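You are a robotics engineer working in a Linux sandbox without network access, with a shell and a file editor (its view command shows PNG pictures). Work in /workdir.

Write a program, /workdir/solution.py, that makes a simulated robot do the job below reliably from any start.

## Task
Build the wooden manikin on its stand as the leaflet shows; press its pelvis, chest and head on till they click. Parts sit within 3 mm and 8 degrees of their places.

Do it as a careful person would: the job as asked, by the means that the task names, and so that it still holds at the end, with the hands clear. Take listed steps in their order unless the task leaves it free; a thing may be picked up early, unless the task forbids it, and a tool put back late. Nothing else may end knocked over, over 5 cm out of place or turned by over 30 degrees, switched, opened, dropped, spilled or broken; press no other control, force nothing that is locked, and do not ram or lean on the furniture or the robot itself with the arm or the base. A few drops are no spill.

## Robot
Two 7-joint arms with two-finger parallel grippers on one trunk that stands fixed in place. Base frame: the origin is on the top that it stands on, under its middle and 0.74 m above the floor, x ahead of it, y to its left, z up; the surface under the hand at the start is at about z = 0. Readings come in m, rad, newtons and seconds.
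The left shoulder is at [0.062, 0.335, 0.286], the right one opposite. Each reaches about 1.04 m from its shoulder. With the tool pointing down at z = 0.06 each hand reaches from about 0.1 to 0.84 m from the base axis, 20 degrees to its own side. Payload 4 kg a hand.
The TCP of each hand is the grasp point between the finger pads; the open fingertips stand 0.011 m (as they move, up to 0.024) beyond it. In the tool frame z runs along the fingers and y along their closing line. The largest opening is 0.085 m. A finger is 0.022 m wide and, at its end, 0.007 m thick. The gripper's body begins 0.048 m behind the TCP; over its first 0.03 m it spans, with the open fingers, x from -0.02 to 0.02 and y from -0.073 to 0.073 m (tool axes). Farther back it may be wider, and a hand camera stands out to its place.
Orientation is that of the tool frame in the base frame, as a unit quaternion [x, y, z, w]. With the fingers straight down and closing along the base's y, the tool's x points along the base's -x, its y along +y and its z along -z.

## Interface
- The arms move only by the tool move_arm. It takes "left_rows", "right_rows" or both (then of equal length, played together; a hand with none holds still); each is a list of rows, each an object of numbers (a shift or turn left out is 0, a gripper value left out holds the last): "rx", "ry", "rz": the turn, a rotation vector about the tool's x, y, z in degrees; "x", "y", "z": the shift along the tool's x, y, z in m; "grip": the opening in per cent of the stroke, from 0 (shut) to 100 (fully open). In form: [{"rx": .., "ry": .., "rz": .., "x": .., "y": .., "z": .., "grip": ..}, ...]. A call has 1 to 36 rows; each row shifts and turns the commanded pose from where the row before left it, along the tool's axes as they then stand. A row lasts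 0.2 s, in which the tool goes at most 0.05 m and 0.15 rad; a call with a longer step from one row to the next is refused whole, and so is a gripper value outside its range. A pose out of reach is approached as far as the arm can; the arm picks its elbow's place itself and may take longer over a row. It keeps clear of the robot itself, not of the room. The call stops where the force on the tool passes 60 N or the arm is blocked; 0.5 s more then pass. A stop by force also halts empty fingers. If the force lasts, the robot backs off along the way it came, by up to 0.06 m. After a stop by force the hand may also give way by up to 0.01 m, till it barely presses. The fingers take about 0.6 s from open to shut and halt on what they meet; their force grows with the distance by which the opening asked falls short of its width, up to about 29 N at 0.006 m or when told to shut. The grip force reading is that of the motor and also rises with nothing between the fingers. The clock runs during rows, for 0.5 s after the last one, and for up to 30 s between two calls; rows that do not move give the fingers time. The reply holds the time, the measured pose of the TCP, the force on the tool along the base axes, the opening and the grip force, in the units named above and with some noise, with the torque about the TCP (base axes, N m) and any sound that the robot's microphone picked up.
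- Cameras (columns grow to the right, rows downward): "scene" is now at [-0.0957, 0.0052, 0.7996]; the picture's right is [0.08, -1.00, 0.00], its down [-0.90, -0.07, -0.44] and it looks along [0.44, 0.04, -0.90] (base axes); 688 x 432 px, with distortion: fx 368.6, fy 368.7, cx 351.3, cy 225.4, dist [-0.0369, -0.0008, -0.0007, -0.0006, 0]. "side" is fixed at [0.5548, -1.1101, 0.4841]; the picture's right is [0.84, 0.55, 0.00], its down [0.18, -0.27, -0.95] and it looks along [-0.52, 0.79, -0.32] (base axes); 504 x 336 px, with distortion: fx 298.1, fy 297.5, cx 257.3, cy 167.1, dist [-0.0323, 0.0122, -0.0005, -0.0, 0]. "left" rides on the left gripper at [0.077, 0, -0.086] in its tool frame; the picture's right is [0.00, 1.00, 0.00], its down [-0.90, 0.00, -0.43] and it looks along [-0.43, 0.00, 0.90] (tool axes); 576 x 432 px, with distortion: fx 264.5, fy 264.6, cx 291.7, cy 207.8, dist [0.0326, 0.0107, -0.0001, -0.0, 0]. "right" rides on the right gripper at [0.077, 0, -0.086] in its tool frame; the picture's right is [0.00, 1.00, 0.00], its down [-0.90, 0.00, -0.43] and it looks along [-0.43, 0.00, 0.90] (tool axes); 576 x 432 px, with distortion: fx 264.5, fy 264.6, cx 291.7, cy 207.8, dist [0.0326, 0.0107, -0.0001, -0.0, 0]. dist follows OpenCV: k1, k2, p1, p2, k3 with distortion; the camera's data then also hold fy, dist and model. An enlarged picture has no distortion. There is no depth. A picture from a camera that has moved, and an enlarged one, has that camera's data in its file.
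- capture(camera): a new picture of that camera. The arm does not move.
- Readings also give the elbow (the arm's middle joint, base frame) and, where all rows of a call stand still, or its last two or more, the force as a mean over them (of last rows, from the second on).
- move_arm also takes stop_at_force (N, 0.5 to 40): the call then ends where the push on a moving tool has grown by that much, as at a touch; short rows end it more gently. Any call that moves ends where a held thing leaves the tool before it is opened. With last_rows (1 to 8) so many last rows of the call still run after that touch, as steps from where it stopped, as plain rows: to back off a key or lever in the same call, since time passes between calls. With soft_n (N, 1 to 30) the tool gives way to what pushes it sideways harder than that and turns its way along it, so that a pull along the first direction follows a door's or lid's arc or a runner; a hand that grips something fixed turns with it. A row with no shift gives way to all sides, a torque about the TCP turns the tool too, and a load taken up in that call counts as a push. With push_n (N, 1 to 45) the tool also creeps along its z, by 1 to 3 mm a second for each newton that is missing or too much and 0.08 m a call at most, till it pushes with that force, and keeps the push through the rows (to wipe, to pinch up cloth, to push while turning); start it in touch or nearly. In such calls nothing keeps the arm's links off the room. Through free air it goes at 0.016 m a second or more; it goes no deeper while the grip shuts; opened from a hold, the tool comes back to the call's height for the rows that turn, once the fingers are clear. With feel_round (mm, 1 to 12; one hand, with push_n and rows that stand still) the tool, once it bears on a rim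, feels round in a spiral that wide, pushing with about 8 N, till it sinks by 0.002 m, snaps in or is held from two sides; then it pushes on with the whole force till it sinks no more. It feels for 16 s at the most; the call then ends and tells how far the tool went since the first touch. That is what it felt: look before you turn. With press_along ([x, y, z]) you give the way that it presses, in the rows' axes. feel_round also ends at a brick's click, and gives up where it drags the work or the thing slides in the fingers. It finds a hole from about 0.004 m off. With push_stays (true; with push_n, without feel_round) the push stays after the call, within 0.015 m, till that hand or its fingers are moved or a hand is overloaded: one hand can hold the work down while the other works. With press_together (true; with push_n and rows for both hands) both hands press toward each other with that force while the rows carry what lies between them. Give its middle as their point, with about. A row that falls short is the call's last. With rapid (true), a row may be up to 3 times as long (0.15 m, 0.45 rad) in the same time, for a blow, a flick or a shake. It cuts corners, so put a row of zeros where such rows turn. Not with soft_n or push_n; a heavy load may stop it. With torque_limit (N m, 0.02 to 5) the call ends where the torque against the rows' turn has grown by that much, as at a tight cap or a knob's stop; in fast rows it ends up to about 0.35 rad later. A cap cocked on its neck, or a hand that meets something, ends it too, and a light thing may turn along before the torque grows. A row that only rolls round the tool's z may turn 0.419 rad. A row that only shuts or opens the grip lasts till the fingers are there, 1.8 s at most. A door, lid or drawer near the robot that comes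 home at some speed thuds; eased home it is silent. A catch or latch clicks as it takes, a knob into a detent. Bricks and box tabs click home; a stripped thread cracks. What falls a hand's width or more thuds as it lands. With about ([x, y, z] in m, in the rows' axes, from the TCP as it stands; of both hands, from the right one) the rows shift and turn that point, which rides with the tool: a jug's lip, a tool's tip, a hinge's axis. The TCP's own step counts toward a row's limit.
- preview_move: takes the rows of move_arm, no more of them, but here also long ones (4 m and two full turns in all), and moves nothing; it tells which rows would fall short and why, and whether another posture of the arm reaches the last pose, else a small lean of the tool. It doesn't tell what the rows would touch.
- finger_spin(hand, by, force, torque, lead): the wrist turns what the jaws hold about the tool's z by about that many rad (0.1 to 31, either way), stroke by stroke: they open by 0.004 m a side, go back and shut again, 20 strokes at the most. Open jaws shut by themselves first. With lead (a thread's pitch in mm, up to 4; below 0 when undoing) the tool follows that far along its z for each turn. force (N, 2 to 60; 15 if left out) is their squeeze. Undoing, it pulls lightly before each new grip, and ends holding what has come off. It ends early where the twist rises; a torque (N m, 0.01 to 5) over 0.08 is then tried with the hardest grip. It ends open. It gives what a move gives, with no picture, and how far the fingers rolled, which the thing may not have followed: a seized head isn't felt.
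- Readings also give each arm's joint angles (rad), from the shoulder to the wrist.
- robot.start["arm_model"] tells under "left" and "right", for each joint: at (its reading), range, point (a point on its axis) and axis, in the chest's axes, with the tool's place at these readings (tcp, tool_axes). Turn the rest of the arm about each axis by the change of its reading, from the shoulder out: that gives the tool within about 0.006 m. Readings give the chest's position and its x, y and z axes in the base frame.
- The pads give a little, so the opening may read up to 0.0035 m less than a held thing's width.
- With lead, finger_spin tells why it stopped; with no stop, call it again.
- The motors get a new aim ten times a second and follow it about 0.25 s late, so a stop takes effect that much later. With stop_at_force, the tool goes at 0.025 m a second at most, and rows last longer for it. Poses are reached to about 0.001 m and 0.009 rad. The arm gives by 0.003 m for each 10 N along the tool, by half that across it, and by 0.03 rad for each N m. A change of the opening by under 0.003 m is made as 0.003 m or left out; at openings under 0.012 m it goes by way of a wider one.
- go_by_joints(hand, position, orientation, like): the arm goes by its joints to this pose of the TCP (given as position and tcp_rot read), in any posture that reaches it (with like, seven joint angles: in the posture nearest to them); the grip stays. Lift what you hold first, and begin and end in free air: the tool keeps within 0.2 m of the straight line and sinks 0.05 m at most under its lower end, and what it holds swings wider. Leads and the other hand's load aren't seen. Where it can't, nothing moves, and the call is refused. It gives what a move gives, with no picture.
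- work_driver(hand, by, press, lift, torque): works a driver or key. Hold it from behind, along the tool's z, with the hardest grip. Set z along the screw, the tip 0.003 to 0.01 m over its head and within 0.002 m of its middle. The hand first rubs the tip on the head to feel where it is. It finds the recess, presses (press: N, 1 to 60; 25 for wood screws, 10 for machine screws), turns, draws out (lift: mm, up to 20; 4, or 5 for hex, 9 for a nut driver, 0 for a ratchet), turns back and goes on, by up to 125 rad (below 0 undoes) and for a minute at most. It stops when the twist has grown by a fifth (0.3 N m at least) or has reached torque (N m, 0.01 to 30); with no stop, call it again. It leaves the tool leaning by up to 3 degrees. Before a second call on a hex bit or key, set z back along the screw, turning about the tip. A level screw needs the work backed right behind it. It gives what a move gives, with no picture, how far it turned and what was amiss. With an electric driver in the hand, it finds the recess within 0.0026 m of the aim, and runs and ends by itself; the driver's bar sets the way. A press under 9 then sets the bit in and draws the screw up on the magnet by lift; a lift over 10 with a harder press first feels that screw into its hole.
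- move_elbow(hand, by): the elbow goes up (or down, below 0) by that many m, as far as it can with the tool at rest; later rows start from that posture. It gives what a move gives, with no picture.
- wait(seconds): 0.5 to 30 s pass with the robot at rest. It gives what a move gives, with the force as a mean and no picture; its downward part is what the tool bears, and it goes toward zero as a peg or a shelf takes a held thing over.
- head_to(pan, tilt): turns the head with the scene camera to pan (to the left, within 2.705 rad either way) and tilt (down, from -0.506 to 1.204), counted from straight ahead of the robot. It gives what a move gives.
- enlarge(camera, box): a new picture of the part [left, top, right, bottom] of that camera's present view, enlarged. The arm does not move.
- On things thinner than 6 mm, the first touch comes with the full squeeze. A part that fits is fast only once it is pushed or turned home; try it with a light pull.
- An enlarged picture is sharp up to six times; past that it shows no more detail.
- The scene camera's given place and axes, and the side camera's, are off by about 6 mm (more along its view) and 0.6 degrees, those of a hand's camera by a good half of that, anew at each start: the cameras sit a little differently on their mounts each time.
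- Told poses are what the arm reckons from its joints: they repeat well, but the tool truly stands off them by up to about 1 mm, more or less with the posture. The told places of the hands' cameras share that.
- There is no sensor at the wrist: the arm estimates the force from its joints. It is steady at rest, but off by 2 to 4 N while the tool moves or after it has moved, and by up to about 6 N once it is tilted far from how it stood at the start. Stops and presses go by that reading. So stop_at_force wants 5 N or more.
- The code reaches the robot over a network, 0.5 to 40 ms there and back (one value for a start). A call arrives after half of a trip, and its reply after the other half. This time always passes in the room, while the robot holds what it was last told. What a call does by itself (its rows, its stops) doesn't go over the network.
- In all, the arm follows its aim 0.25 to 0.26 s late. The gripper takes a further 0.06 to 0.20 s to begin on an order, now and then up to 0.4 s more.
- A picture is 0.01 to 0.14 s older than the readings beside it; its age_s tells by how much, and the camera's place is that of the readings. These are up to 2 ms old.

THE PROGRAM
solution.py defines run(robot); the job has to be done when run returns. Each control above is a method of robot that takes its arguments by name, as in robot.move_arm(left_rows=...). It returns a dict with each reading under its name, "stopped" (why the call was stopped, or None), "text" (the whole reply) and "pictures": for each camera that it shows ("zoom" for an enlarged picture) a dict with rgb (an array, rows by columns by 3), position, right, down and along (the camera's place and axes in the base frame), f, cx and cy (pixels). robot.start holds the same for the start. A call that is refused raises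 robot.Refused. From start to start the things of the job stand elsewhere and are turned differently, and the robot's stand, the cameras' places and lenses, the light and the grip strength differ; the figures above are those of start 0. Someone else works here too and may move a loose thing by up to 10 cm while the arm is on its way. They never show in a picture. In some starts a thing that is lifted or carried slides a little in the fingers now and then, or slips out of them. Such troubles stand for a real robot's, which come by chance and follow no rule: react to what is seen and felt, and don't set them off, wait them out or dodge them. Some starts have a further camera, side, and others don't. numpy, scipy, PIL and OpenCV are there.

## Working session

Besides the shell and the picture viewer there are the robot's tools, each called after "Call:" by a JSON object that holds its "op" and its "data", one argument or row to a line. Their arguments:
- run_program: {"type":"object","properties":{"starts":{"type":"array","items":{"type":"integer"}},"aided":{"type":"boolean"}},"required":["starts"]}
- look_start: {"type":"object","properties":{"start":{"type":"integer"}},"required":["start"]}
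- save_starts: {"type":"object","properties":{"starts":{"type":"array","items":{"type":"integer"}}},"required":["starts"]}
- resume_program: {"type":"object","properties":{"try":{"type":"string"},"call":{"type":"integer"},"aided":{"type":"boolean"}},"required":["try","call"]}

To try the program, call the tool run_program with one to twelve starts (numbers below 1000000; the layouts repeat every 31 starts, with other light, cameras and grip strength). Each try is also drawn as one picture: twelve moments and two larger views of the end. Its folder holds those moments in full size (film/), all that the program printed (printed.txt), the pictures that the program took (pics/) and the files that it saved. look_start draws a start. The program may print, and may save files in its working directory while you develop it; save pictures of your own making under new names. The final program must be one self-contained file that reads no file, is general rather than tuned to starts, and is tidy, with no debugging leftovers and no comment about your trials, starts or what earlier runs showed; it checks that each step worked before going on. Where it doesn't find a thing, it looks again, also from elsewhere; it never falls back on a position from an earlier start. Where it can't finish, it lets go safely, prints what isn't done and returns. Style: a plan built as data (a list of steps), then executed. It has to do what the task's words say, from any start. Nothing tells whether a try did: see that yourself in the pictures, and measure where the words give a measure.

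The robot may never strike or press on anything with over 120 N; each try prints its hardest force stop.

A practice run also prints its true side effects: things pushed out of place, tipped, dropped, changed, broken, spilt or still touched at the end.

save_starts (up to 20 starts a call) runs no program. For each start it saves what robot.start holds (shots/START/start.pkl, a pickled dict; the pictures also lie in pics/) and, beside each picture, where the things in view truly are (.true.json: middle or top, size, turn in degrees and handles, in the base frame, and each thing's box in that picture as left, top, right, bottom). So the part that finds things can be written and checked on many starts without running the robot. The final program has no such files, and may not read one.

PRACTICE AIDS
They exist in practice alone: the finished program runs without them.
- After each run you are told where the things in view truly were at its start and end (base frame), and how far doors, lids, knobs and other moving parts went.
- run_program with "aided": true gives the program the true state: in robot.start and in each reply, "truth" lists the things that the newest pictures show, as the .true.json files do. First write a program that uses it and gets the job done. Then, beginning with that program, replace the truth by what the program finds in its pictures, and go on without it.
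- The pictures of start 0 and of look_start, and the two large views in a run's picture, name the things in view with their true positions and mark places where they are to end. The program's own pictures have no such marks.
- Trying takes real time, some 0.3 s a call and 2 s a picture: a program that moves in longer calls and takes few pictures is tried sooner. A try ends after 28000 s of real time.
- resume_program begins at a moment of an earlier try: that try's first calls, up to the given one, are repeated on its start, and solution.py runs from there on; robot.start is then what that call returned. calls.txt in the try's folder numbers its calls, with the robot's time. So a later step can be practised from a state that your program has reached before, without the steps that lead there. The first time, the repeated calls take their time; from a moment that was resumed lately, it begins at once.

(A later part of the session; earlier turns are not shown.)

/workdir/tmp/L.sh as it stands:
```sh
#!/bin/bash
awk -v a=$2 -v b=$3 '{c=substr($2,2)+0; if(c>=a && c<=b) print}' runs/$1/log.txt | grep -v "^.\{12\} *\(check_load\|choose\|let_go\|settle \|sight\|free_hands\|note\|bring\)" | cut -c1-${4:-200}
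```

```bash
cd /workdir; tmp/L.sh 033_start61 440 800 200 | grep -v "fit \|look\|watch" | head -120; cat tmp/c1.py; cat tmp/st.py; cat tmp/res.sh
```

```text
 1428 c444     fit28 fit_load upper arm d[ 0.2 -0.1 -0.4] r[ 0.2 -0.1  0.2] 117-0/117 a0.95 
 1428 c444   set_down right 
 1434 c448      fit29 fit_load upper arm d[ 0.1 -0.1 -0.2] r[-0.   0.2  0. ] 114-0/114 a0.95 
 1436 c450      > move_arm right {'stop_at_force': 5} None [] pos [253.1 218.8  45.5] F [3.2 0.5 1.1]
 1438 c455    fit30 set_down upper arm d[ 0.2 -0.4  1.2] r[ 3.   1.2 -0.1] 197-0/197,201-0/201 a0.99 
 1519 c455   pick G(right foot@[ 61.96 215.62   5.02] w6.2 gap20.2 cost6.6 z[ 0.01  0.02 -1.  ] rise8)
 1528 c462    fit31 pick foot d[ 0.8 -0.6  0.2] r[2.1 1.2 0.1] 124-9/157,89-5/104 a0.92 
 1529 c464      > move_arm right {'stop_at_force': 8} None [] pos [ 44.4 205.8  26.2] F [2.4 1.3 1. ]
 1530 c466    !! Trouble the fingers did not close on the foot
 1530 c466  PRINT Trouble at 'put on the left foot': the fingers did not close on the foot.
 1530 c466  recover
 1531 c467   review
 1531 c467   survey 
 1570 c495   found 14 of 14 views 16 []
 1570 c495  put put on the left foot
 1664 c495   pick G(right foot@[381.31 129.86   6.37] w7.2 gap21.2 cost4.8 z[ 0.1  -0.09 -0.99] rise8)
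 1681 c509    fit32 pick foot d[-0.   0.1  0.8] r[-0.   0.4 -0.2] 152-1/156,148-1/151 a0.97 
 1682 c511      > move_arm right {'stop_at_force': 8} None [] pos [385.4 112.7  28. ] F [ 3.  -0.4 -0.1]
 1686 c517     fit33 fit_load foot d[ 1.  -0.2 -0.4] r[-0.2  1.6 -0.6] 120-1/128 a0.95 
 1686 c517   set_down right 
 1688 c521      fit34 fit_load foot d[ 0.2 -0.1 -0.5] r[-0.  -0.5  0.3] 111-3/117 a0.93 
 1690 c523      > move_arm right {'stop_at_force': 5} None [] pos [195.9  93.9  44.8] F [ 3.4 -0.5  0.6]
 1692 c528    fit35 set_down foot d[-0.5  0.1  0.6] r[-0.5 -0.7  0.7] 150-3/154,153-0/156 a0.97 
 1735 c528   pick G(left forearm@[228.46 107.94  51.01] w14.7 gap19.7 cost6.0 z[-0.59 -0.16 -0.79] rise8)
 1753 c543    fit36 pick forearm d[0.5 0.1 0.6] r[0.1 0.  0.6] 179-0/179,185-0/201 a0.98 
 1754 c545      > move_arm left {'stop_at_force': 8} None [] pos [238.3 110.8  46.7] F [ 2.4  0.3 -1. ]
 1757 c551     fit37 fit_load forearm d[-0.6 -0.3 -0.3] r[-0.4  0.4  0.3] 79-4/113 a0.89 
 1757 c551   set_down left 
 1762 c555      fit38 fit_load forearm d[-0.1  0.1 -0.1] r[-0.4 -0.  -0.6] 82-0/113 a0.94 
 1764 c557      > move_arm left {'stop_at_force': 5} None [] pos [207.7 568.6  46.2] F [ 2.  -0.4  0.1]
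 1766 c562    fit39 set_down forearm d[ 0.3 -0.1  0.1] r[-0.   0.1 -2.1] 159-0/217,201-0/202 a0.98 
 1767 c562   pick G(right foot@[183.98 108.39  22.18] w8.2 gap13.2 cost5.1 z[-0.73  0.26 -0.63] rise14)
 1775 c575    fit40 pick foot d[ 0.7  0.1 -0.1] r[-0.8 -0.7  0.2] 132-7/151,141-4/156 a0.94 
 1776 c577      > move_arm right {'stop_at_force': 8} None [] pos [205.4  91.   39.9] F [0.8 0.2 0.6]
 1779 c583     fit41 fit_load foot d[-0.5 -0.1  0. ] r[-1.2 -0.2  1.1] 90-5/95 a0.90 
 1779 c583   seat right put on the left foot 
 1785 c587      fit42 fit_load foot d[ 0.1  0.1 -0.2] r[ 0.1 -0.3 -0.3] 89-3/92 a0.91 
 1786 c588    thread right put on the left foot 
 1790 c591      fit43 measure foot d[-0.1  0.7 -0.2] r[-1.3 -0.  -0. ] 105-14/129,86-4/91 a0.89 | stand d[ 0.2 -0.3  0.2] r[ 0.   0.  -0.1] 133-0/144,98-0/103 a0.98 doubt 0.218
 1794 c594      fit44 measure foot d[-0.1  0.6 -0.3] r[-1.7 -0.2  0.3] 104-14/129,86-3/90,86-4/90 a0.91 | stand d[ 0.1 -0.4  0.2] r[ 0.  0. -0.] 133-0/144,108-0/119,96-0/101 a0.98 doubt 0.100
 1797 c602     settled in 2 miss [ 0.02  0.13 -0.25] rot [-0.2   0.1  -0.29] exact [198.34 350.93  57.75]
 1798 c603       > move_arm right {'stop_at_force': 6} None [] pos [199.4 351.   51.8] F [ 1.4 -0.8  1.3]
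 1799 c605     fit45 measure foot d[-0.1 -0.2 -0. ] r[ 0.6 -0.2  0.3] 86-0/87,79-2/90 a0.96 | stand d[ 0.2 -0.  -0. ] r[0. 0. 0.] 102-0/113,56-0/56 a0.96 doubt 0.135
 1799 c606     height_left 2.5 exact [198.27 350.72  51.47]
 1799 c607       > move_arm right {'stop_at_force': 6} None [] pos [199.4 350.8  50. ] F [ 1.2 -0.3  0.5]
 1800 c609     fit46 measure foot d[-0.2 -0.3  0.1] r[ 0.7 -0.6  0. ] 84-0/85,78-3/90 a0.95 | stand d[ 0.2 -0.1 -0.1] r[0. 0. 0.] 104-0/115,60-0/60 a0.97 doubt 0.141
 1801 c610     height_left 0.9 exact [198.39 350.92  49.63]
 1805 c616   check_seat put on the left foot 
 1805 c616    fit47 locate foot d[ 0.1 -0.  -0.1] r[-0.1 -0.   0.2] 119-1/122,150-4/156 a0.96 | stand d[ 0.  -0.2  0.2] r[0. 0. 0.] 105-0/115,66-0/66 a0.97 doubt 0.098
 1805 c616  put put on the right foot
 1827 c616    !! Trouble no hand can take the foot
 1827 c616  PRINT Trouble at 'put on the right foot': no hand can take the foot.
 1827 c616  recover
 1827 c616   review
 1842 c626    fit48 locate foot d[0.  0.2 0. ] r[-0.6 -0.3  0.7] 127-26/160 a0.81 | stand d[ 0.1 -0.2  0.1] r[ 0. -0. -0.] 85-0/89 a0.94 doubt 0.630
 1842 c626   survey 
 1884 c660   found 13 of 13 views 16 []
 1884 c660  put put on the right foot
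 1902 c660   pick G(left foot@[ 73.3  234.39   6.6 ] w5.9 gap10.9 cost15.2 z[ 0.58  0.52 -0.63] rise8)
 1912 c662    !! NoWay the left arm has no free way
 1912 c662  PRINT Trouble at 'put on the right foot': the left arm has no free way.
 1912 c662  recover
 1912 c662   review
 1915 c665    fit49 locate foot d[ 0.   0.1 -0. ] r[-0.2 -0.  -0.1] 136-14/156 a0.88 | stand d[-0.  -0.2  0.2] r[ 0.  0. -0.] 65-3/70 a0.89 doubt 0.717
 1915 c665   survey 
 1953 c698   found 13 of 13 views 16 []
 1953 c698  put put on the right foot
 1972 c698    !! Trouble no hand can take the foot
 1972 c698  PRINT Trouble at 'put on the right foot': no hand can take the foot.
 1972 c698  recover
 1972 c698   review
 1982 c701    fit50 locate foot d[ 0.  0. -0.] r[ 0.  -0.1  0.1] 124-7/140 a0.91 | stand d[ 0.  -0.2  0.2] r[0.1 0.  0. ] 92-1/95 a0.93 doubt 0.726
 1982 c701   survey 
 2016 c734   found 13 of 13 views 16 []
 2016 c734  put put on the right foot
 2036 c734   pick G(right foot@[ 72.82 234.26   5.88] w37.8 gap42.8 cost12.2 z[ 0.09  0.35 -0.93] rise8)
 2056 c751    fit51 pick foot d[ 0.9 -0.8  1. ] r[0.6 1.9 0. ] 107-4/133,116-2/139 a0.95 
 2057 c753      > move_arm right {'stop_at_force': 8} None [] pos [ 80.9 237.   29.6] F [ 2.9 -0.3  1.2]
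 2059 c755    !! Trouble the fingers did not close on the foot
 2059 c755  PRINT Trouble at 'put on the right foot': the fingers did not close on the foot.
 2059 c755  recover
 2059 c756   review
 2066 c761    fit52 locate foot d[-0.   0.1 -0. ] r[-0.4 -0.1 -0.1] 131-17/154 a0.86 | stand d[-0.  -0.2  0.2] r[ 0.  0. -0.] 61-0/68 a0.92 doubt 0.799
 2066 c761   survey 
 2102 c793   found 13 of 13 views 16 []
 2102 c793  put put on the right foot
 2112 c793    !! Trouble no hand can take the foot
 2112 c793  PRINT Trouble at 'put on the right foot': no hand can take the foot.
 2112 c793  recover
 2112 c793   review
 2121 c796    fit53 locate foot d[ 0.1  0.2 -0. ] r[-0.6 -0.2  0.3] 127-24/157 a0.82 | stand d[ 0.  -0.1  0.1] r[ 0.  0. -0.] 92-0/94 a0.94 doubt 0.743
 2121 c796   survey 
from st import *
np.set_printoptions(precision=2,suppress=True)
def settle(room,part,pose):
    part.pose=settled(room,part.kind,pose).pose
def sim(b,step,verbose=True):
    o=[]
    for k in range(8):
        T=b.target_of(step); t=time.time()
        try: g=b.choose(step,T,k)
        except Trouble as e: o.append('NONE %.0fs'%(time.time()-t)); return o,None
        o.append('%s%s:%s%.1f/%d w%d'%(g.part.kind.name[:5],'' if g.target is T else '*',g.arm.hand[0],g.cost,np.degrees(lean(g.part.pose@inverse(g.grip))),g.width*1e3)+(' lift%.0f down%s'%(g.target.drop*1e3,-g.target.pose[2,:3]) if g.target is not T else '')+' %.0fs'%(time.time()-t))
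        if g.target is T: return o,g
        settle(b.room,g.part,g.target.pose)
    return o,None
if __name__=='__main__':
  for a in sys.argv[1:]:
    b=ld(*a.split(':')); step=b.pending()[0]
    print(a,[(dbg.short(p),-p.pose[2,:3]) for p in b.room.loose if p.kind is step.kind]); print('   ',' | '.join(sim(b,step)[0]),flush=True)
import sys,time; sys.path.insert(0,'/workdir/dev')
import numpy as np, full as F, dbg
from full import *
def ld(run,name): return dbg.load(vars(F),f'/workdir/runs/{run}/states/{name}.pkl')
#!/bin/bash
# res.sh run state : write a solution.py that resumes from a dumped state
python /workdir/dev/build.py
cat > /workdir/solution.py <<X
import sys
sys.path.insert(0,'/workdir/dev')
import full, dbg
dbg.install(vars(full))
full.print=lambda *a: dbg.P('PRINT',*a)
def run(robot):
    b=dbg.load(vars(full),'/workdir/runs/$1/states/$2.pkl',robot)
    for arm in b.room.arms: arm.aim=arm.pose
    b.room.rng.random(${3:-0})
    try: b.work()
    except Exception as e:
        import traceback; dbg.P('CRASH',traceback.format_exc()); print('CRASH',repr(e))
    dbg.P('END')
X
```

```bash
cd /workdir; cat dev/e_arm.py
```

```text
from d_survey import *


# ---------------------------------------------------------------- arms

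class Trouble(Exception):
    """A step did not go as it should."""


class NoWay(Trouble):
    """A move cannot be made, and nothing has been met."""


class Chain:
    """Kinematics of one arm, from the model that the robot gives."""

    def __init__(self, model, chest):
        self.low, self.high = np.array(model["range"]).T
        points, axes = apply(chest, model["point"]), unit(model["axis"]) @ chest[:3, :3].T
        self.points, self.axes = np.zeros((7, 3)), np.zeros((7, 3))
        undo = np.eye(4)
        for i, reading in enumerate(model["at"]):
            self.points[i], self.axes[i] = place(undo, points[i]), undo[:3, :3] @ axes[i]
            back = rot(axes[i], -reading)
            undo = undo @ frame(back, points[i] - back @ points[i])
        tool = frame(Rotation.from_matrix(np.array(model["tool_axes"]).T).as_matrix(), model["tcp"])
        self.tool = undo @ chest @ tool
        self.shoulder = np.r_[self.points[0, :2], self.points[1, 2]]
        self.upper, self.fore, self.wrist = np.diff(np.r_[self.points[[1, 3, 5], 2], self.tool[2, 3]])
        self.signs = np.sign(self.axes[:, 1] + self.axes[:, 2])

    def forward(self, q):
        """Tool poses, joint points and joint axes for a batch of postures."""
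        pose = np.broadcast_to(np.eye(4), q.shape[:-1] + (4, 4))
        points, axes = [], []
        for i in range(7):
            points.append(place(pose, self.points[i]))
            axes.append(pose[..., :3, :3] @ self.axes[i])
            turn = rot(self.axes[i], q[..., i])
            pose = pose @ frame(turn, self.points[i] - turn @ self.points[i])
        return pose @ self.tool, np.stack(points, -2), np.stack(axes, -2)

    def postures(self, tools, swivels):
        """Closed-form postures (poses, choices, 7) for the given elbow swivels; NaN where out of reach."""
        def split(m, sign):
            return (np.arctan2(sign * m[..., 1, 2], sign * m[..., 0, 2]), sign * np.arccos(np.clip(m[..., 2, 2], -1, 1)),
                    np.arctan2(sign * m[..., 2, 1], -sign * m[..., 2, 0]))
        reach = tools[:, :3, 3] - self.wrist * tools[:, :3, 2] - self.shoulder
        cosine = (norm(reach) ** 2 - self.upper ** 2 - self.fore ** 2) / (2 * self.upper * self.fore)
        elbow = np.where(np.abs(cosine) < 1, np.arccos(np.clip(cosine, -1, 1)), np.nan)
        lean = angle_between(reach, EZ) - np.arctan2(self.fore * np.sin(elbow), self.upper + self.fore * np.cos(elbow))
        upright = rot(EZ, np.arctan2(reach[:, 1], reach[:, 0])) @ rot(EY, lean)
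        upper = rot(unit(reach)[:, None], swivels) @ upright[:, None]
        wrist = np.swapaxes(upper @ rot(EY, elbow)[:, None], -1, -2) @ (tools[:, None, :3, :3] @ self.tool[:3, :3].T)
        elbow = np.broadcast_to(elbow[:, None], upper.shape[:2])
        found = [np.stack(split(upper, a) + (elbow,) + split(wrist, b), -1) for a in (1, -1) for b in (1, -1)]
        return np.concatenate(found, 1) * self.signs

    def solve(self, tools, q, rounds=3):
        """The postures next to q that reach the poses, and by how much they miss them."""
        for i in range(rounds + 1):
            now, points, axes = self.forward(q)
            spin = np.cross(now[..., :3, :3], tools[..., :3, :3], axis=-2).sum(-1) / 2
            miss = np.concatenate([tools[..., :3, 3] - now[..., :3, 3], 0.3 * spin], -1)
            if i == rounds:
                return q, norm(miss)
            rate = np.concatenate([np.cross(axes, now[..., None, :3, 3] - points), 0.3 * axes], -1)
            square = np.swapaxes(rate, -1, -2) @ rate + 1e-4 * np.eye(6)
            q = q + np.clip((rate @ np.linalg.solve(square, miss[..., None]))[..., 0], -0.4, 0.4)

    def slack(self, q):
        """How far the postures are from the nearest joint limit."""
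        return np.nan_to_num(np.minimum(q - self.low, self.high - q).min(-1), nan=-1)


class Obstacles:
    """What a moving arm must keep off: boxes (pose, half sizes), spheres and points."""

    def __init__(self, boxes, balls=np.zeros((0, 4)), points=np.zeros((0, 3))):
        self.boxes, self.balls, self.tree = boxes, balls, cKDTree(points, balanced_tree=False, compact_nodes=False)

    def plus(self, boxes=(), balls=np.zeros((0, 4))):
        more = copy(self)
        more.boxes, more.balls = self.boxes + list(boxes), np.concatenate([self.balls, balls])
        return more

    def gap(self, centres, radii, enough=0.03):
        """The least free distance round each set of spheres, counted up to what is enough."""
        flat = centres.reshape(-1, 3)
        radii = np.broadcast_to(radii, centres.shape[:-1]).ravel()
        near = np.empty(len(flat))
        for group, largest in ((radii <= 0.012, 0.012), (radii > 0.012, 0.06)):
            near[group] = self.tree.query(flat[group], eps=0.02, distance_upper_bound=largest + enough)[0]
        bound = radii.max() + enough
        low, high = flat.min(0) - bound, flat.max(0) + bound
        for pose, half in self.boxes:
            if (np.abs(pose[:3, 3] - (low + high) / 2) < np.abs(pose[:3, :3]) @ half + (high - low) / 2).all():
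                x, y, z = np.abs(pose[:3, :3].T @ (flat - pose[:3, 3]).T) - half[:, None]
                outside = np.sqrt(np.maximum(x, 0) ** 2 + np.maximum(y, 0) ** 2 + np.maximum(z, 0) ** 2)
                near = np.minimum(near, outside + np.minimum(np.maximum(np.maximum(x, y), z), 0))
        close = self.balls[((self.balls[:, :3] + self.balls[:, 3:] > low) & (self.balls[:, :3] - self.balls[:, 3:] < high)).all(1)]
        if len(close):
            near = np.minimum(near, (cdist(close[:, :3], flat) - close[:, 3:]).min(0))
        return np.minimum((near - radii).reshape(centres.shape[:-1]).min(-1), enough)

    def gap_at(self, tools, balls, enough=0.03):
        return self.gap(apply(tools, balls[..., :3]), balls[..., 3], enough)


class Link:
    """Calls the robot and keeps its latest readings."""

    def __init__(self, robot):
        self.robot, self.state = robot, dict(robot.start)
        self.clicks = 0

    def call(self, control, **arguments):
        try:
            reply = getattr(self.robot, control)(**arguments)
        except self.robot.Refused as refusal:
            raise NoWay(f"{control} was refused: {refusal}") from None
        self.state.update(reply)
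        self.clicks += any(sound in str(reply.get("heard")) for sound in ("snap", "click"))
        return reply


class Camera:
    """One of the robot's cameras."""

    def __init__(self, link, name):
        self.link, self.name, self.lens = link, name, link.robot.start["pictures"][name]
        self.size = np.array(self.lens["rgb"].shape[1::-1])
        self.tint = np.zeros(2)

    def box_round(self, pose, points, margin=8):
        """The part of the raw picture in which the points show, or None."""
        local = apply(inverse(pose), points)
        rays = local[:, :2] / np.maximum(local[:, 2:], 0.01)
        squares = np.minimum(np.sum(rays ** 2, 1, keepdims=True), 2)
        bend = np.ravel(self.lens.get("dist", (0, 0)))
        pixels = rays * (1 + bend[0] * squares + bend[1] * squares ** 2) * self.lens["f"] + (self.lens["cx"], self.lens["cy"])
        middle, half = (pixels.max(0) + pixels.min(0)) / 2, np.maximum(np.ptp(pixels, axis=0) / 2 + margin, self.size / 12)
        low, high = np.maximum(middle - half, 0), np.minimum(middle + half, self.size)
        return np.r_[low, high] if (high - low > 24).all() else None

    def halves(self):
        """The left and right part of the picture above the fingers."""
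        return np.array([(0, 0, 0.53, 0.57), (0.47, 0, 1, 0.57)]) * np.tile(self.size, 2)

    def enlarge(self, box):
        return self.link.call("enlarge", camera=self.name, box=[int(edge) for edge in box])["pictures"]["zoom"]


TOLD_MOUNT = frame(rot(EY, -np.arcsin(0.43)) @ rot(EZ, np.pi / 2), (0.077, 0, -0.086))
SWIVELS = np.arange(-60, 61, 15) * DEG
JOINT_WEIGHTS = np.array([1.0, 1.0, 0.8, 0.8, 0.5, 0.6, 0.35])
HOME = np.array([-1.2, -0.05, 0, 1.6, 0, 1.4, np.pi / 2])
READY = np.array([0.3, 0.3, 0, 1.7, 0, 1.1, np.pi / 2])
FULL_GAP = 0.085
HAND_BODY = np.array([ball for ball in hand_balls(FULL_GAP) if ball[3] > 0.012])
HAND_BULK = np.r_[HAND_BODY, [(0, 0, 0.005, 0.025), (0, 0, -0.04, 0.03)],
                  [(0, side * y, z, radius) for side in (1, -1) for y, z, radius in ((0.036, 0, 0.026), (0.045, -0.045, 0.034))]]


class Arm:
    """One arm with its gripper and camera."""

    def __init__(self, link, hand, rng):
        start = link.robot.start
        self.link, self.hand, self.rng = link, hand, rng
        self.chain = Chain(start["arm_model"][hand], frame(np.array(start["chest axes"]).T, start["chest position"]))
        self.camera, self.mount = Camera(link, hand), TOLD_MOUNT
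        self.column = np.array([(*self.chain.shoulder[:2], z, 0.059 if z < 0.2 else 0.064) for z in np.linspace(0, self.chain.shoulder[2], 12)])
        self.aim = self.pose        # the pose last asked for
        self.load = None            # the part in the fingers, posed in the tool's axes,
        self.width = 0.0            # and how wide it is between them
        self.trail = []             # the poses that lead back to the free air
        self.stops = []             # the postures that it has come through

    def reading(self, name):
        return np.array(self.link.state[f"{self.hand}_{name}"])

    @property
    def pose(self):
        return frame(Rotation.from_quat(self.reading("tcp_rot")).as_matrix(), self.reading("position"))

    @property
    def joints(self):
        return self.reading("joint angles")

    @property
    def gap(self):
        return float(self.reading("finger_gap"))

    @property
    def force(self):
        return self.reading("contact_force")

    @property
    def carried(self):
        return Body(self.load.kind, self.pose @ self.load.pose)

    @property
    def holding(self):
        return self.load is not None and self.gap > 0.6 * self.width and self.reading("grip_force") > 8

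    def exact_pose(self):
        """The tool's pose by the camera's told place: a little off, but without noise, so good for small differences."""
        return told_pose(self.link.call("capture", camera=self.hand)["pictures"][self.hand]) @ inverse(TOLD_MOUNT)

    # Where the arm's links are, and which postures serve.

    def tool_balls(self):
        balls = hand_balls(self.gap)
        return balls if self.load is None else np.concatenate([balls, carried_balls(self.load.kind, self.load.pose)])

    def link_balls(self, points):
        share = np.linspace(0, 1, 7)[:, None]
        return np.concatenate([points[..., None, a, :] * (1 - share) + points[..., None, a + 2, :] * share for a in (1, 3)], -2)

    def balls(self, joints=None, fine=False):
        """Spheres that cover the arm, as it stands or in another posture."""
        tool, points, _ = self.chain.forward(self.joints if joints is None else joints)
        hand, links = hand_balls(self.gap) if fine else HAND_BULK, self.link_balls(points)
        return np.concatenate([np.c_[apply(self.pose if joints is None else tool, hand[:, :3]), hand[:, 3]],
                               np.c_[links, np.full(len(links), 0.058)], self.column])

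    def clearance(self, postures, obstacles, balls):
        tools, points, _ = self.chain.forward(postures)
        hand, links = apply(tools, balls[:, :3]), self.link_balls(points)
        few = np.r_[np.flatnonzero(balls[:, 3] > 0.012), np.arange(0, len(balls), 6)]
        own = (norm(hand[:, few, None] - links[:, None, :7]) - balls[few, 3:] - 0.065).min((1, 2))
        return np.minimum.reduce([obstacles.gap(hand, balls[:, 3]), obstacles.gap(links[:, 4:], 0.06), own])

    def within_reach(self, tools):
        stretch = norm(place(tools, -self.chain.wrist * EZ) - self.chain.shoulder)
        return (stretch > 0.27) & (stretch < 0.73)

    def strain(self, postures):
        """How awkward the postures are."""
        return (0.4 * np.abs(postures[..., 2]) + 0.15 * np.abs(postures[..., 4]) + 4 * np.maximum(postures[..., 0] - 1.6, 0)
                + 3 * np.maximum(0.35 - self.chain.slack(postures), 0) + 3 * np.maximum(0.6 - postures[..., 3], 0))

    def rough_postures(self, tools, near, swivels=SWIVELS, slack=0.1):
        """For each pose its closed-form postures and what they cost from near; inf for those that don't serve."""
        postures = self.chain.postures(tools, swivels)
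        cost = self.strain(postures) + 0.3 * norm((postures - near) * JOINT_WEIGHTS)
        serves = (self.chain.slack(postures) > slack) & (np.abs(postures[..., 2]) < 1.9) & (postures[..., 3] > 0.35)
        return postures, np.where(serves, cost, np.inf)

    def posture_for(self, tools, obstacles, margin, slack):
        """The best posture for the first pose from which the arm also reaches the others, or None."""
        postures, cost = (found[0] for found in self.rough_postures(tools[:1], READY, slack=slack))
        for index in np.argsort(cost)[:4]:
            if np.isfinite(cost[index]):
                first = self.chain.solve(tools[0], postures[index])[0]
                solved, miss = self.chain.solve(tools, np.tile(first, (len(tools), 1)), 5)
                if miss.max() < 0.001 and self.chain.slack(solved).min() > 0.7 * slack and solved[:, 3].min() > 0.3:
                    if self.clearance(solved, obstacles, HAND_BODY).min() > margin:
                        return first
        return None

    # Moves through free air.

    def exits(self, posture, count=60):
        """Postures with the hand moved up or aside from where it is in this one: the ways out of a narrow spot."""
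        moves = self.rng.uniform(0.02, 0.3, (count, 1)) * unit(self.rng.normal(EZ, 0.7, (count, 3)))
        return self.chain.solve(shift(moves) @ self.chain.forward(posture)[0], np.tile(posture, (count, 1)), 5)[0]

    def route(self, goal, obstacles, direct=True):
        """Postures that lead to the goal, from a road map whose edges are checked as they are needed."""
        balls, ends = self.tool_balls(), np.array([self.joints, goal])
        room = self.clearance(ends, obstacles, balls)

        def clear(postures):
            needed = (room - 0.003 + 0.06 * cdist(postures * JOINT_WEIGHTS, ends * JOINT_WEIGHTS)).min(1)
            return self.clearance(postures, obstacles, balls) > np.minimum(needed, 0.02)

        def passable(a, b):
            postures = np.linspace(a, b, int(np.abs(a - b) @ JOINT_WEIGHTS / 0.025) + 3)
            return all(clear(postures[first::3]).all() for first in range(3))

        if direct and passable(*ends):
            return [goal]
        for scatter, power in ((0.15, 1), (0.3, 1), (0.15, 2), (0.5, 1), (0.3, 2), (0.8, 1)):
            share = np.clip(self.rng.uniform(-0.2, 1.2, (200, 1)), 0, 1)
            nodes = ends[0] + share * (ends[1] - ends[0]) + self.rng.normal(0, scatter, (200, 7))
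            nodes = np.concatenate([np.reshape(self.stops[-12:] * direct, (-1, 7)), nodes, *map(self.exits, ends)])
            nodes = np.concatenate([ends, nodes[(self.chain.slack(nodes) > 0.06) & (nodes[:, 1] > -0.55) & (np.abs(nodes[:, 5]) < 1.85) & clear(nodes)]])
            places = np.c_[nodes * JOINT_WEIGHTS, 4 * self.chain.forward(nodes)[0][:, :3, 3]]
            lengths, checked = cdist(places, places) ** power + 0.2, {(0, 1): False}
            while len(checked) < 70:
                before = dijkstra(lengths, indices=0, return_predecessors=True)[1]
                path = [1]
                while path[0] > 0:
                    path.insert(0, before[path[0]])
                if path[0] < 0:
                    break
                for a, b in zip(path, path[1:]):
                    if (a, b) not in checked:
                        checked[a, b] = passable(nodes[a], nodes[b])
                    if not checked[a, b]:
                        lengths[a, b] = lengths[b, a] = 0
                        break
                else:
                    return list(nodes[path[1:]])
        raise NoWay(f"the {self.hand} arm has no free way")

    def jump(self, tool, posture):
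        reply = self.link.call("go_by_joints", hand=self.hand, position=tool[:3, 3].tolist(),
                               orientation=Rotation.from_matrix(tool[:3, :3]).as_quat().tolist(), like=posture.tolist())
        self.aim = tool
        if reply["stopped"] or norm(self.pose[:3, 3] - tool[:3, 3]) > 0.01:
            self.aim = self.pose
            raise Trouble(f"the {self.hand} arm was stopped on its way: {reply['stopped']}")

    def swing(self, start, goal, tool=None):
        """Goes along the straight line in the joints, in pieces that stay near a straight line in the room and that the robot accepts."""
        if np.abs(self.joints - start).max() > 0.5:
            raise NoWay(f"the {self.hand} arm has taken another posture")
        tools = self.chain.forward(np.linspace(start, goal, 21))[0]
        path = tools[:, :3, 3]
        if norm(path - np.linspace(path[0], path[-1], 21)).max() < 0.12 and path[:, 2].min() > path[[0, -1], 2].min() - 0.03:
            try:
                return self.jump(tools[-1] if tool is None else tool, goal)
            except NoWay:
                if np.abs(goal - start).max() < 0.2:
                    raise
        self.swing(start, (start + goal) / 2)
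        self.swing((start + goal) / 2, goal, tool)

    def travel(self, goal, obstacles, tool=None):
        """Goes to a posture through free air; where the robot refuses a leg of the way, it tries another way."""
        if np.abs(goal - self.joints).max() < 0.15 and tool is None:
            return
        for tries in range(5):
            stops = [self.joints] + self.route(goal, obstacles, direct=tries == 0)
            try:
                for i in range(1, len(stops)):
                    self.stops.append(stops[i - 1])
                    self.swing(stops[i - 1], stops[i], tool if i == len(stops) - 1 else None)
                return
            except NoWay:
                higher = raised(self.aim, 0.04)
                if obstacles.gap_at(higher, self.tool_balls()) > 0.02:
                    self.slide(higher, tolerance=0.05)
        raise NoWay(f"the {self.hand} arm finds no way")

    def visit(self, tools, costs, obstacles):
        """Goes to the cheapest of the poses that can be reached, and tells whether there was one."""
        balls, failures = self.tool_balls(), 0
        postures, strain = self.rough_postures(tools, self.joints)
        costs = costs[:, None] + strain
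        order = np.argsort(costs, axis=None)[:min(np.isfinite(costs).sum(), 4000)]
        for first in range(0, len(order), 200):
            which, choice = np.unravel_index(order[first:first + 200], costs.shape)
            free = self.clearance(postures[which, choice], obstacles, HAND_BULK) > 0.02
            for i, j in zip(which[free], choice[free]):
                if np.isfinite(costs[i, j]):
                    posture, miss = self.chain.solve(tools[i], postures[i, j])
                    if miss < 0.001 and self.chain.slack(posture) > 0.07 and self.clearance(posture[None], obstacles, balls)[0] > 0.02:
                        try:
                            self.travel(posture, obstacles, tools[i])
                            return True
                        except NoWay:
                            failures += 1
                            costs[norm((postures - posture) * JOINT_WEIGHTS) < 1.0] = np.inf
                            if failures == 3:
                                return False
        return False

    # Straight moves and the fingers.

    def glide(self, *goals, step=0.012, rest=0, **options):
        """Goes along straight lines through the goals, and gives the reply."""
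        rows = []
        for goal in goals:
            for pose in line_of(self.aim, goal, step, 4 * DEG):
                change, self.aim = inverse(self.aim) @ pose, pose
                values = np.r_[change[:3, 3], rot_vector(change[:3, :3]) / DEG]
                rows.append(dict(zip(("x", "y", "z", "rx", "ry", "rz"), values.tolist())))
        rows += [{"x": 0.0}] * rest
        for first in range(0, len(rows), 36):
            reply = self.link.call("move_arm", **{f"{self.hand}_rows": rows[first:first + 36]}, **options)
            if reply["stopped"]:
                self.aim = self.pose
                break
        return reply

    def slide(self, *goals, tolerance=0.003, **options):
        """A glide that must meet nothing."""
        for way in (goals, goals[-1:]):
            reply = self.glide(*way, **options)
            if not reply["stopped"] and norm(self.pose[:3, 3] - goals[-1][:3, 3]) < 0.003:
                return
            self.aim = self.pose
            if reply["stopped"] or norm(self.force) > 12:
                raise Trouble(f"the {self.hand} hand was stopped: {reply['stopped']}")
        if norm(self.pose[:3, 3] - goals[-1][:3, 3]) > tolerance:
            raise Trouble(f"the {self.hand} hand falls short of its goal")

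    def push(self, force, **options):
        """Bears on what the hand touches with so many newtons."""
        self.glide(rest=10, push_n=force, **options)
        self.aim = self.pose

    def grip(self, gap):
        share = float(np.clip(100 * gap / FULL_GAP, 0, 100))
        self.link.call("move_arm", **{f"{self.hand}_rows": [{"grip": share}, {"x": 0.0}]})

    def enter(self, *goals, **options):
        """A slide out of the free air, which can be retraced."""
        for goal in goals:
            self.trail.append(self.aim)
            self.slide(goal, **options)

    def withdraw(self, legs=None):
        """Retraces the trail, or so many legs of it."""
        for _ in range(legs or len(self.trail)):
            self.slide(self.trail[-1], tolerance=0.03)
            self.trail.pop()
```

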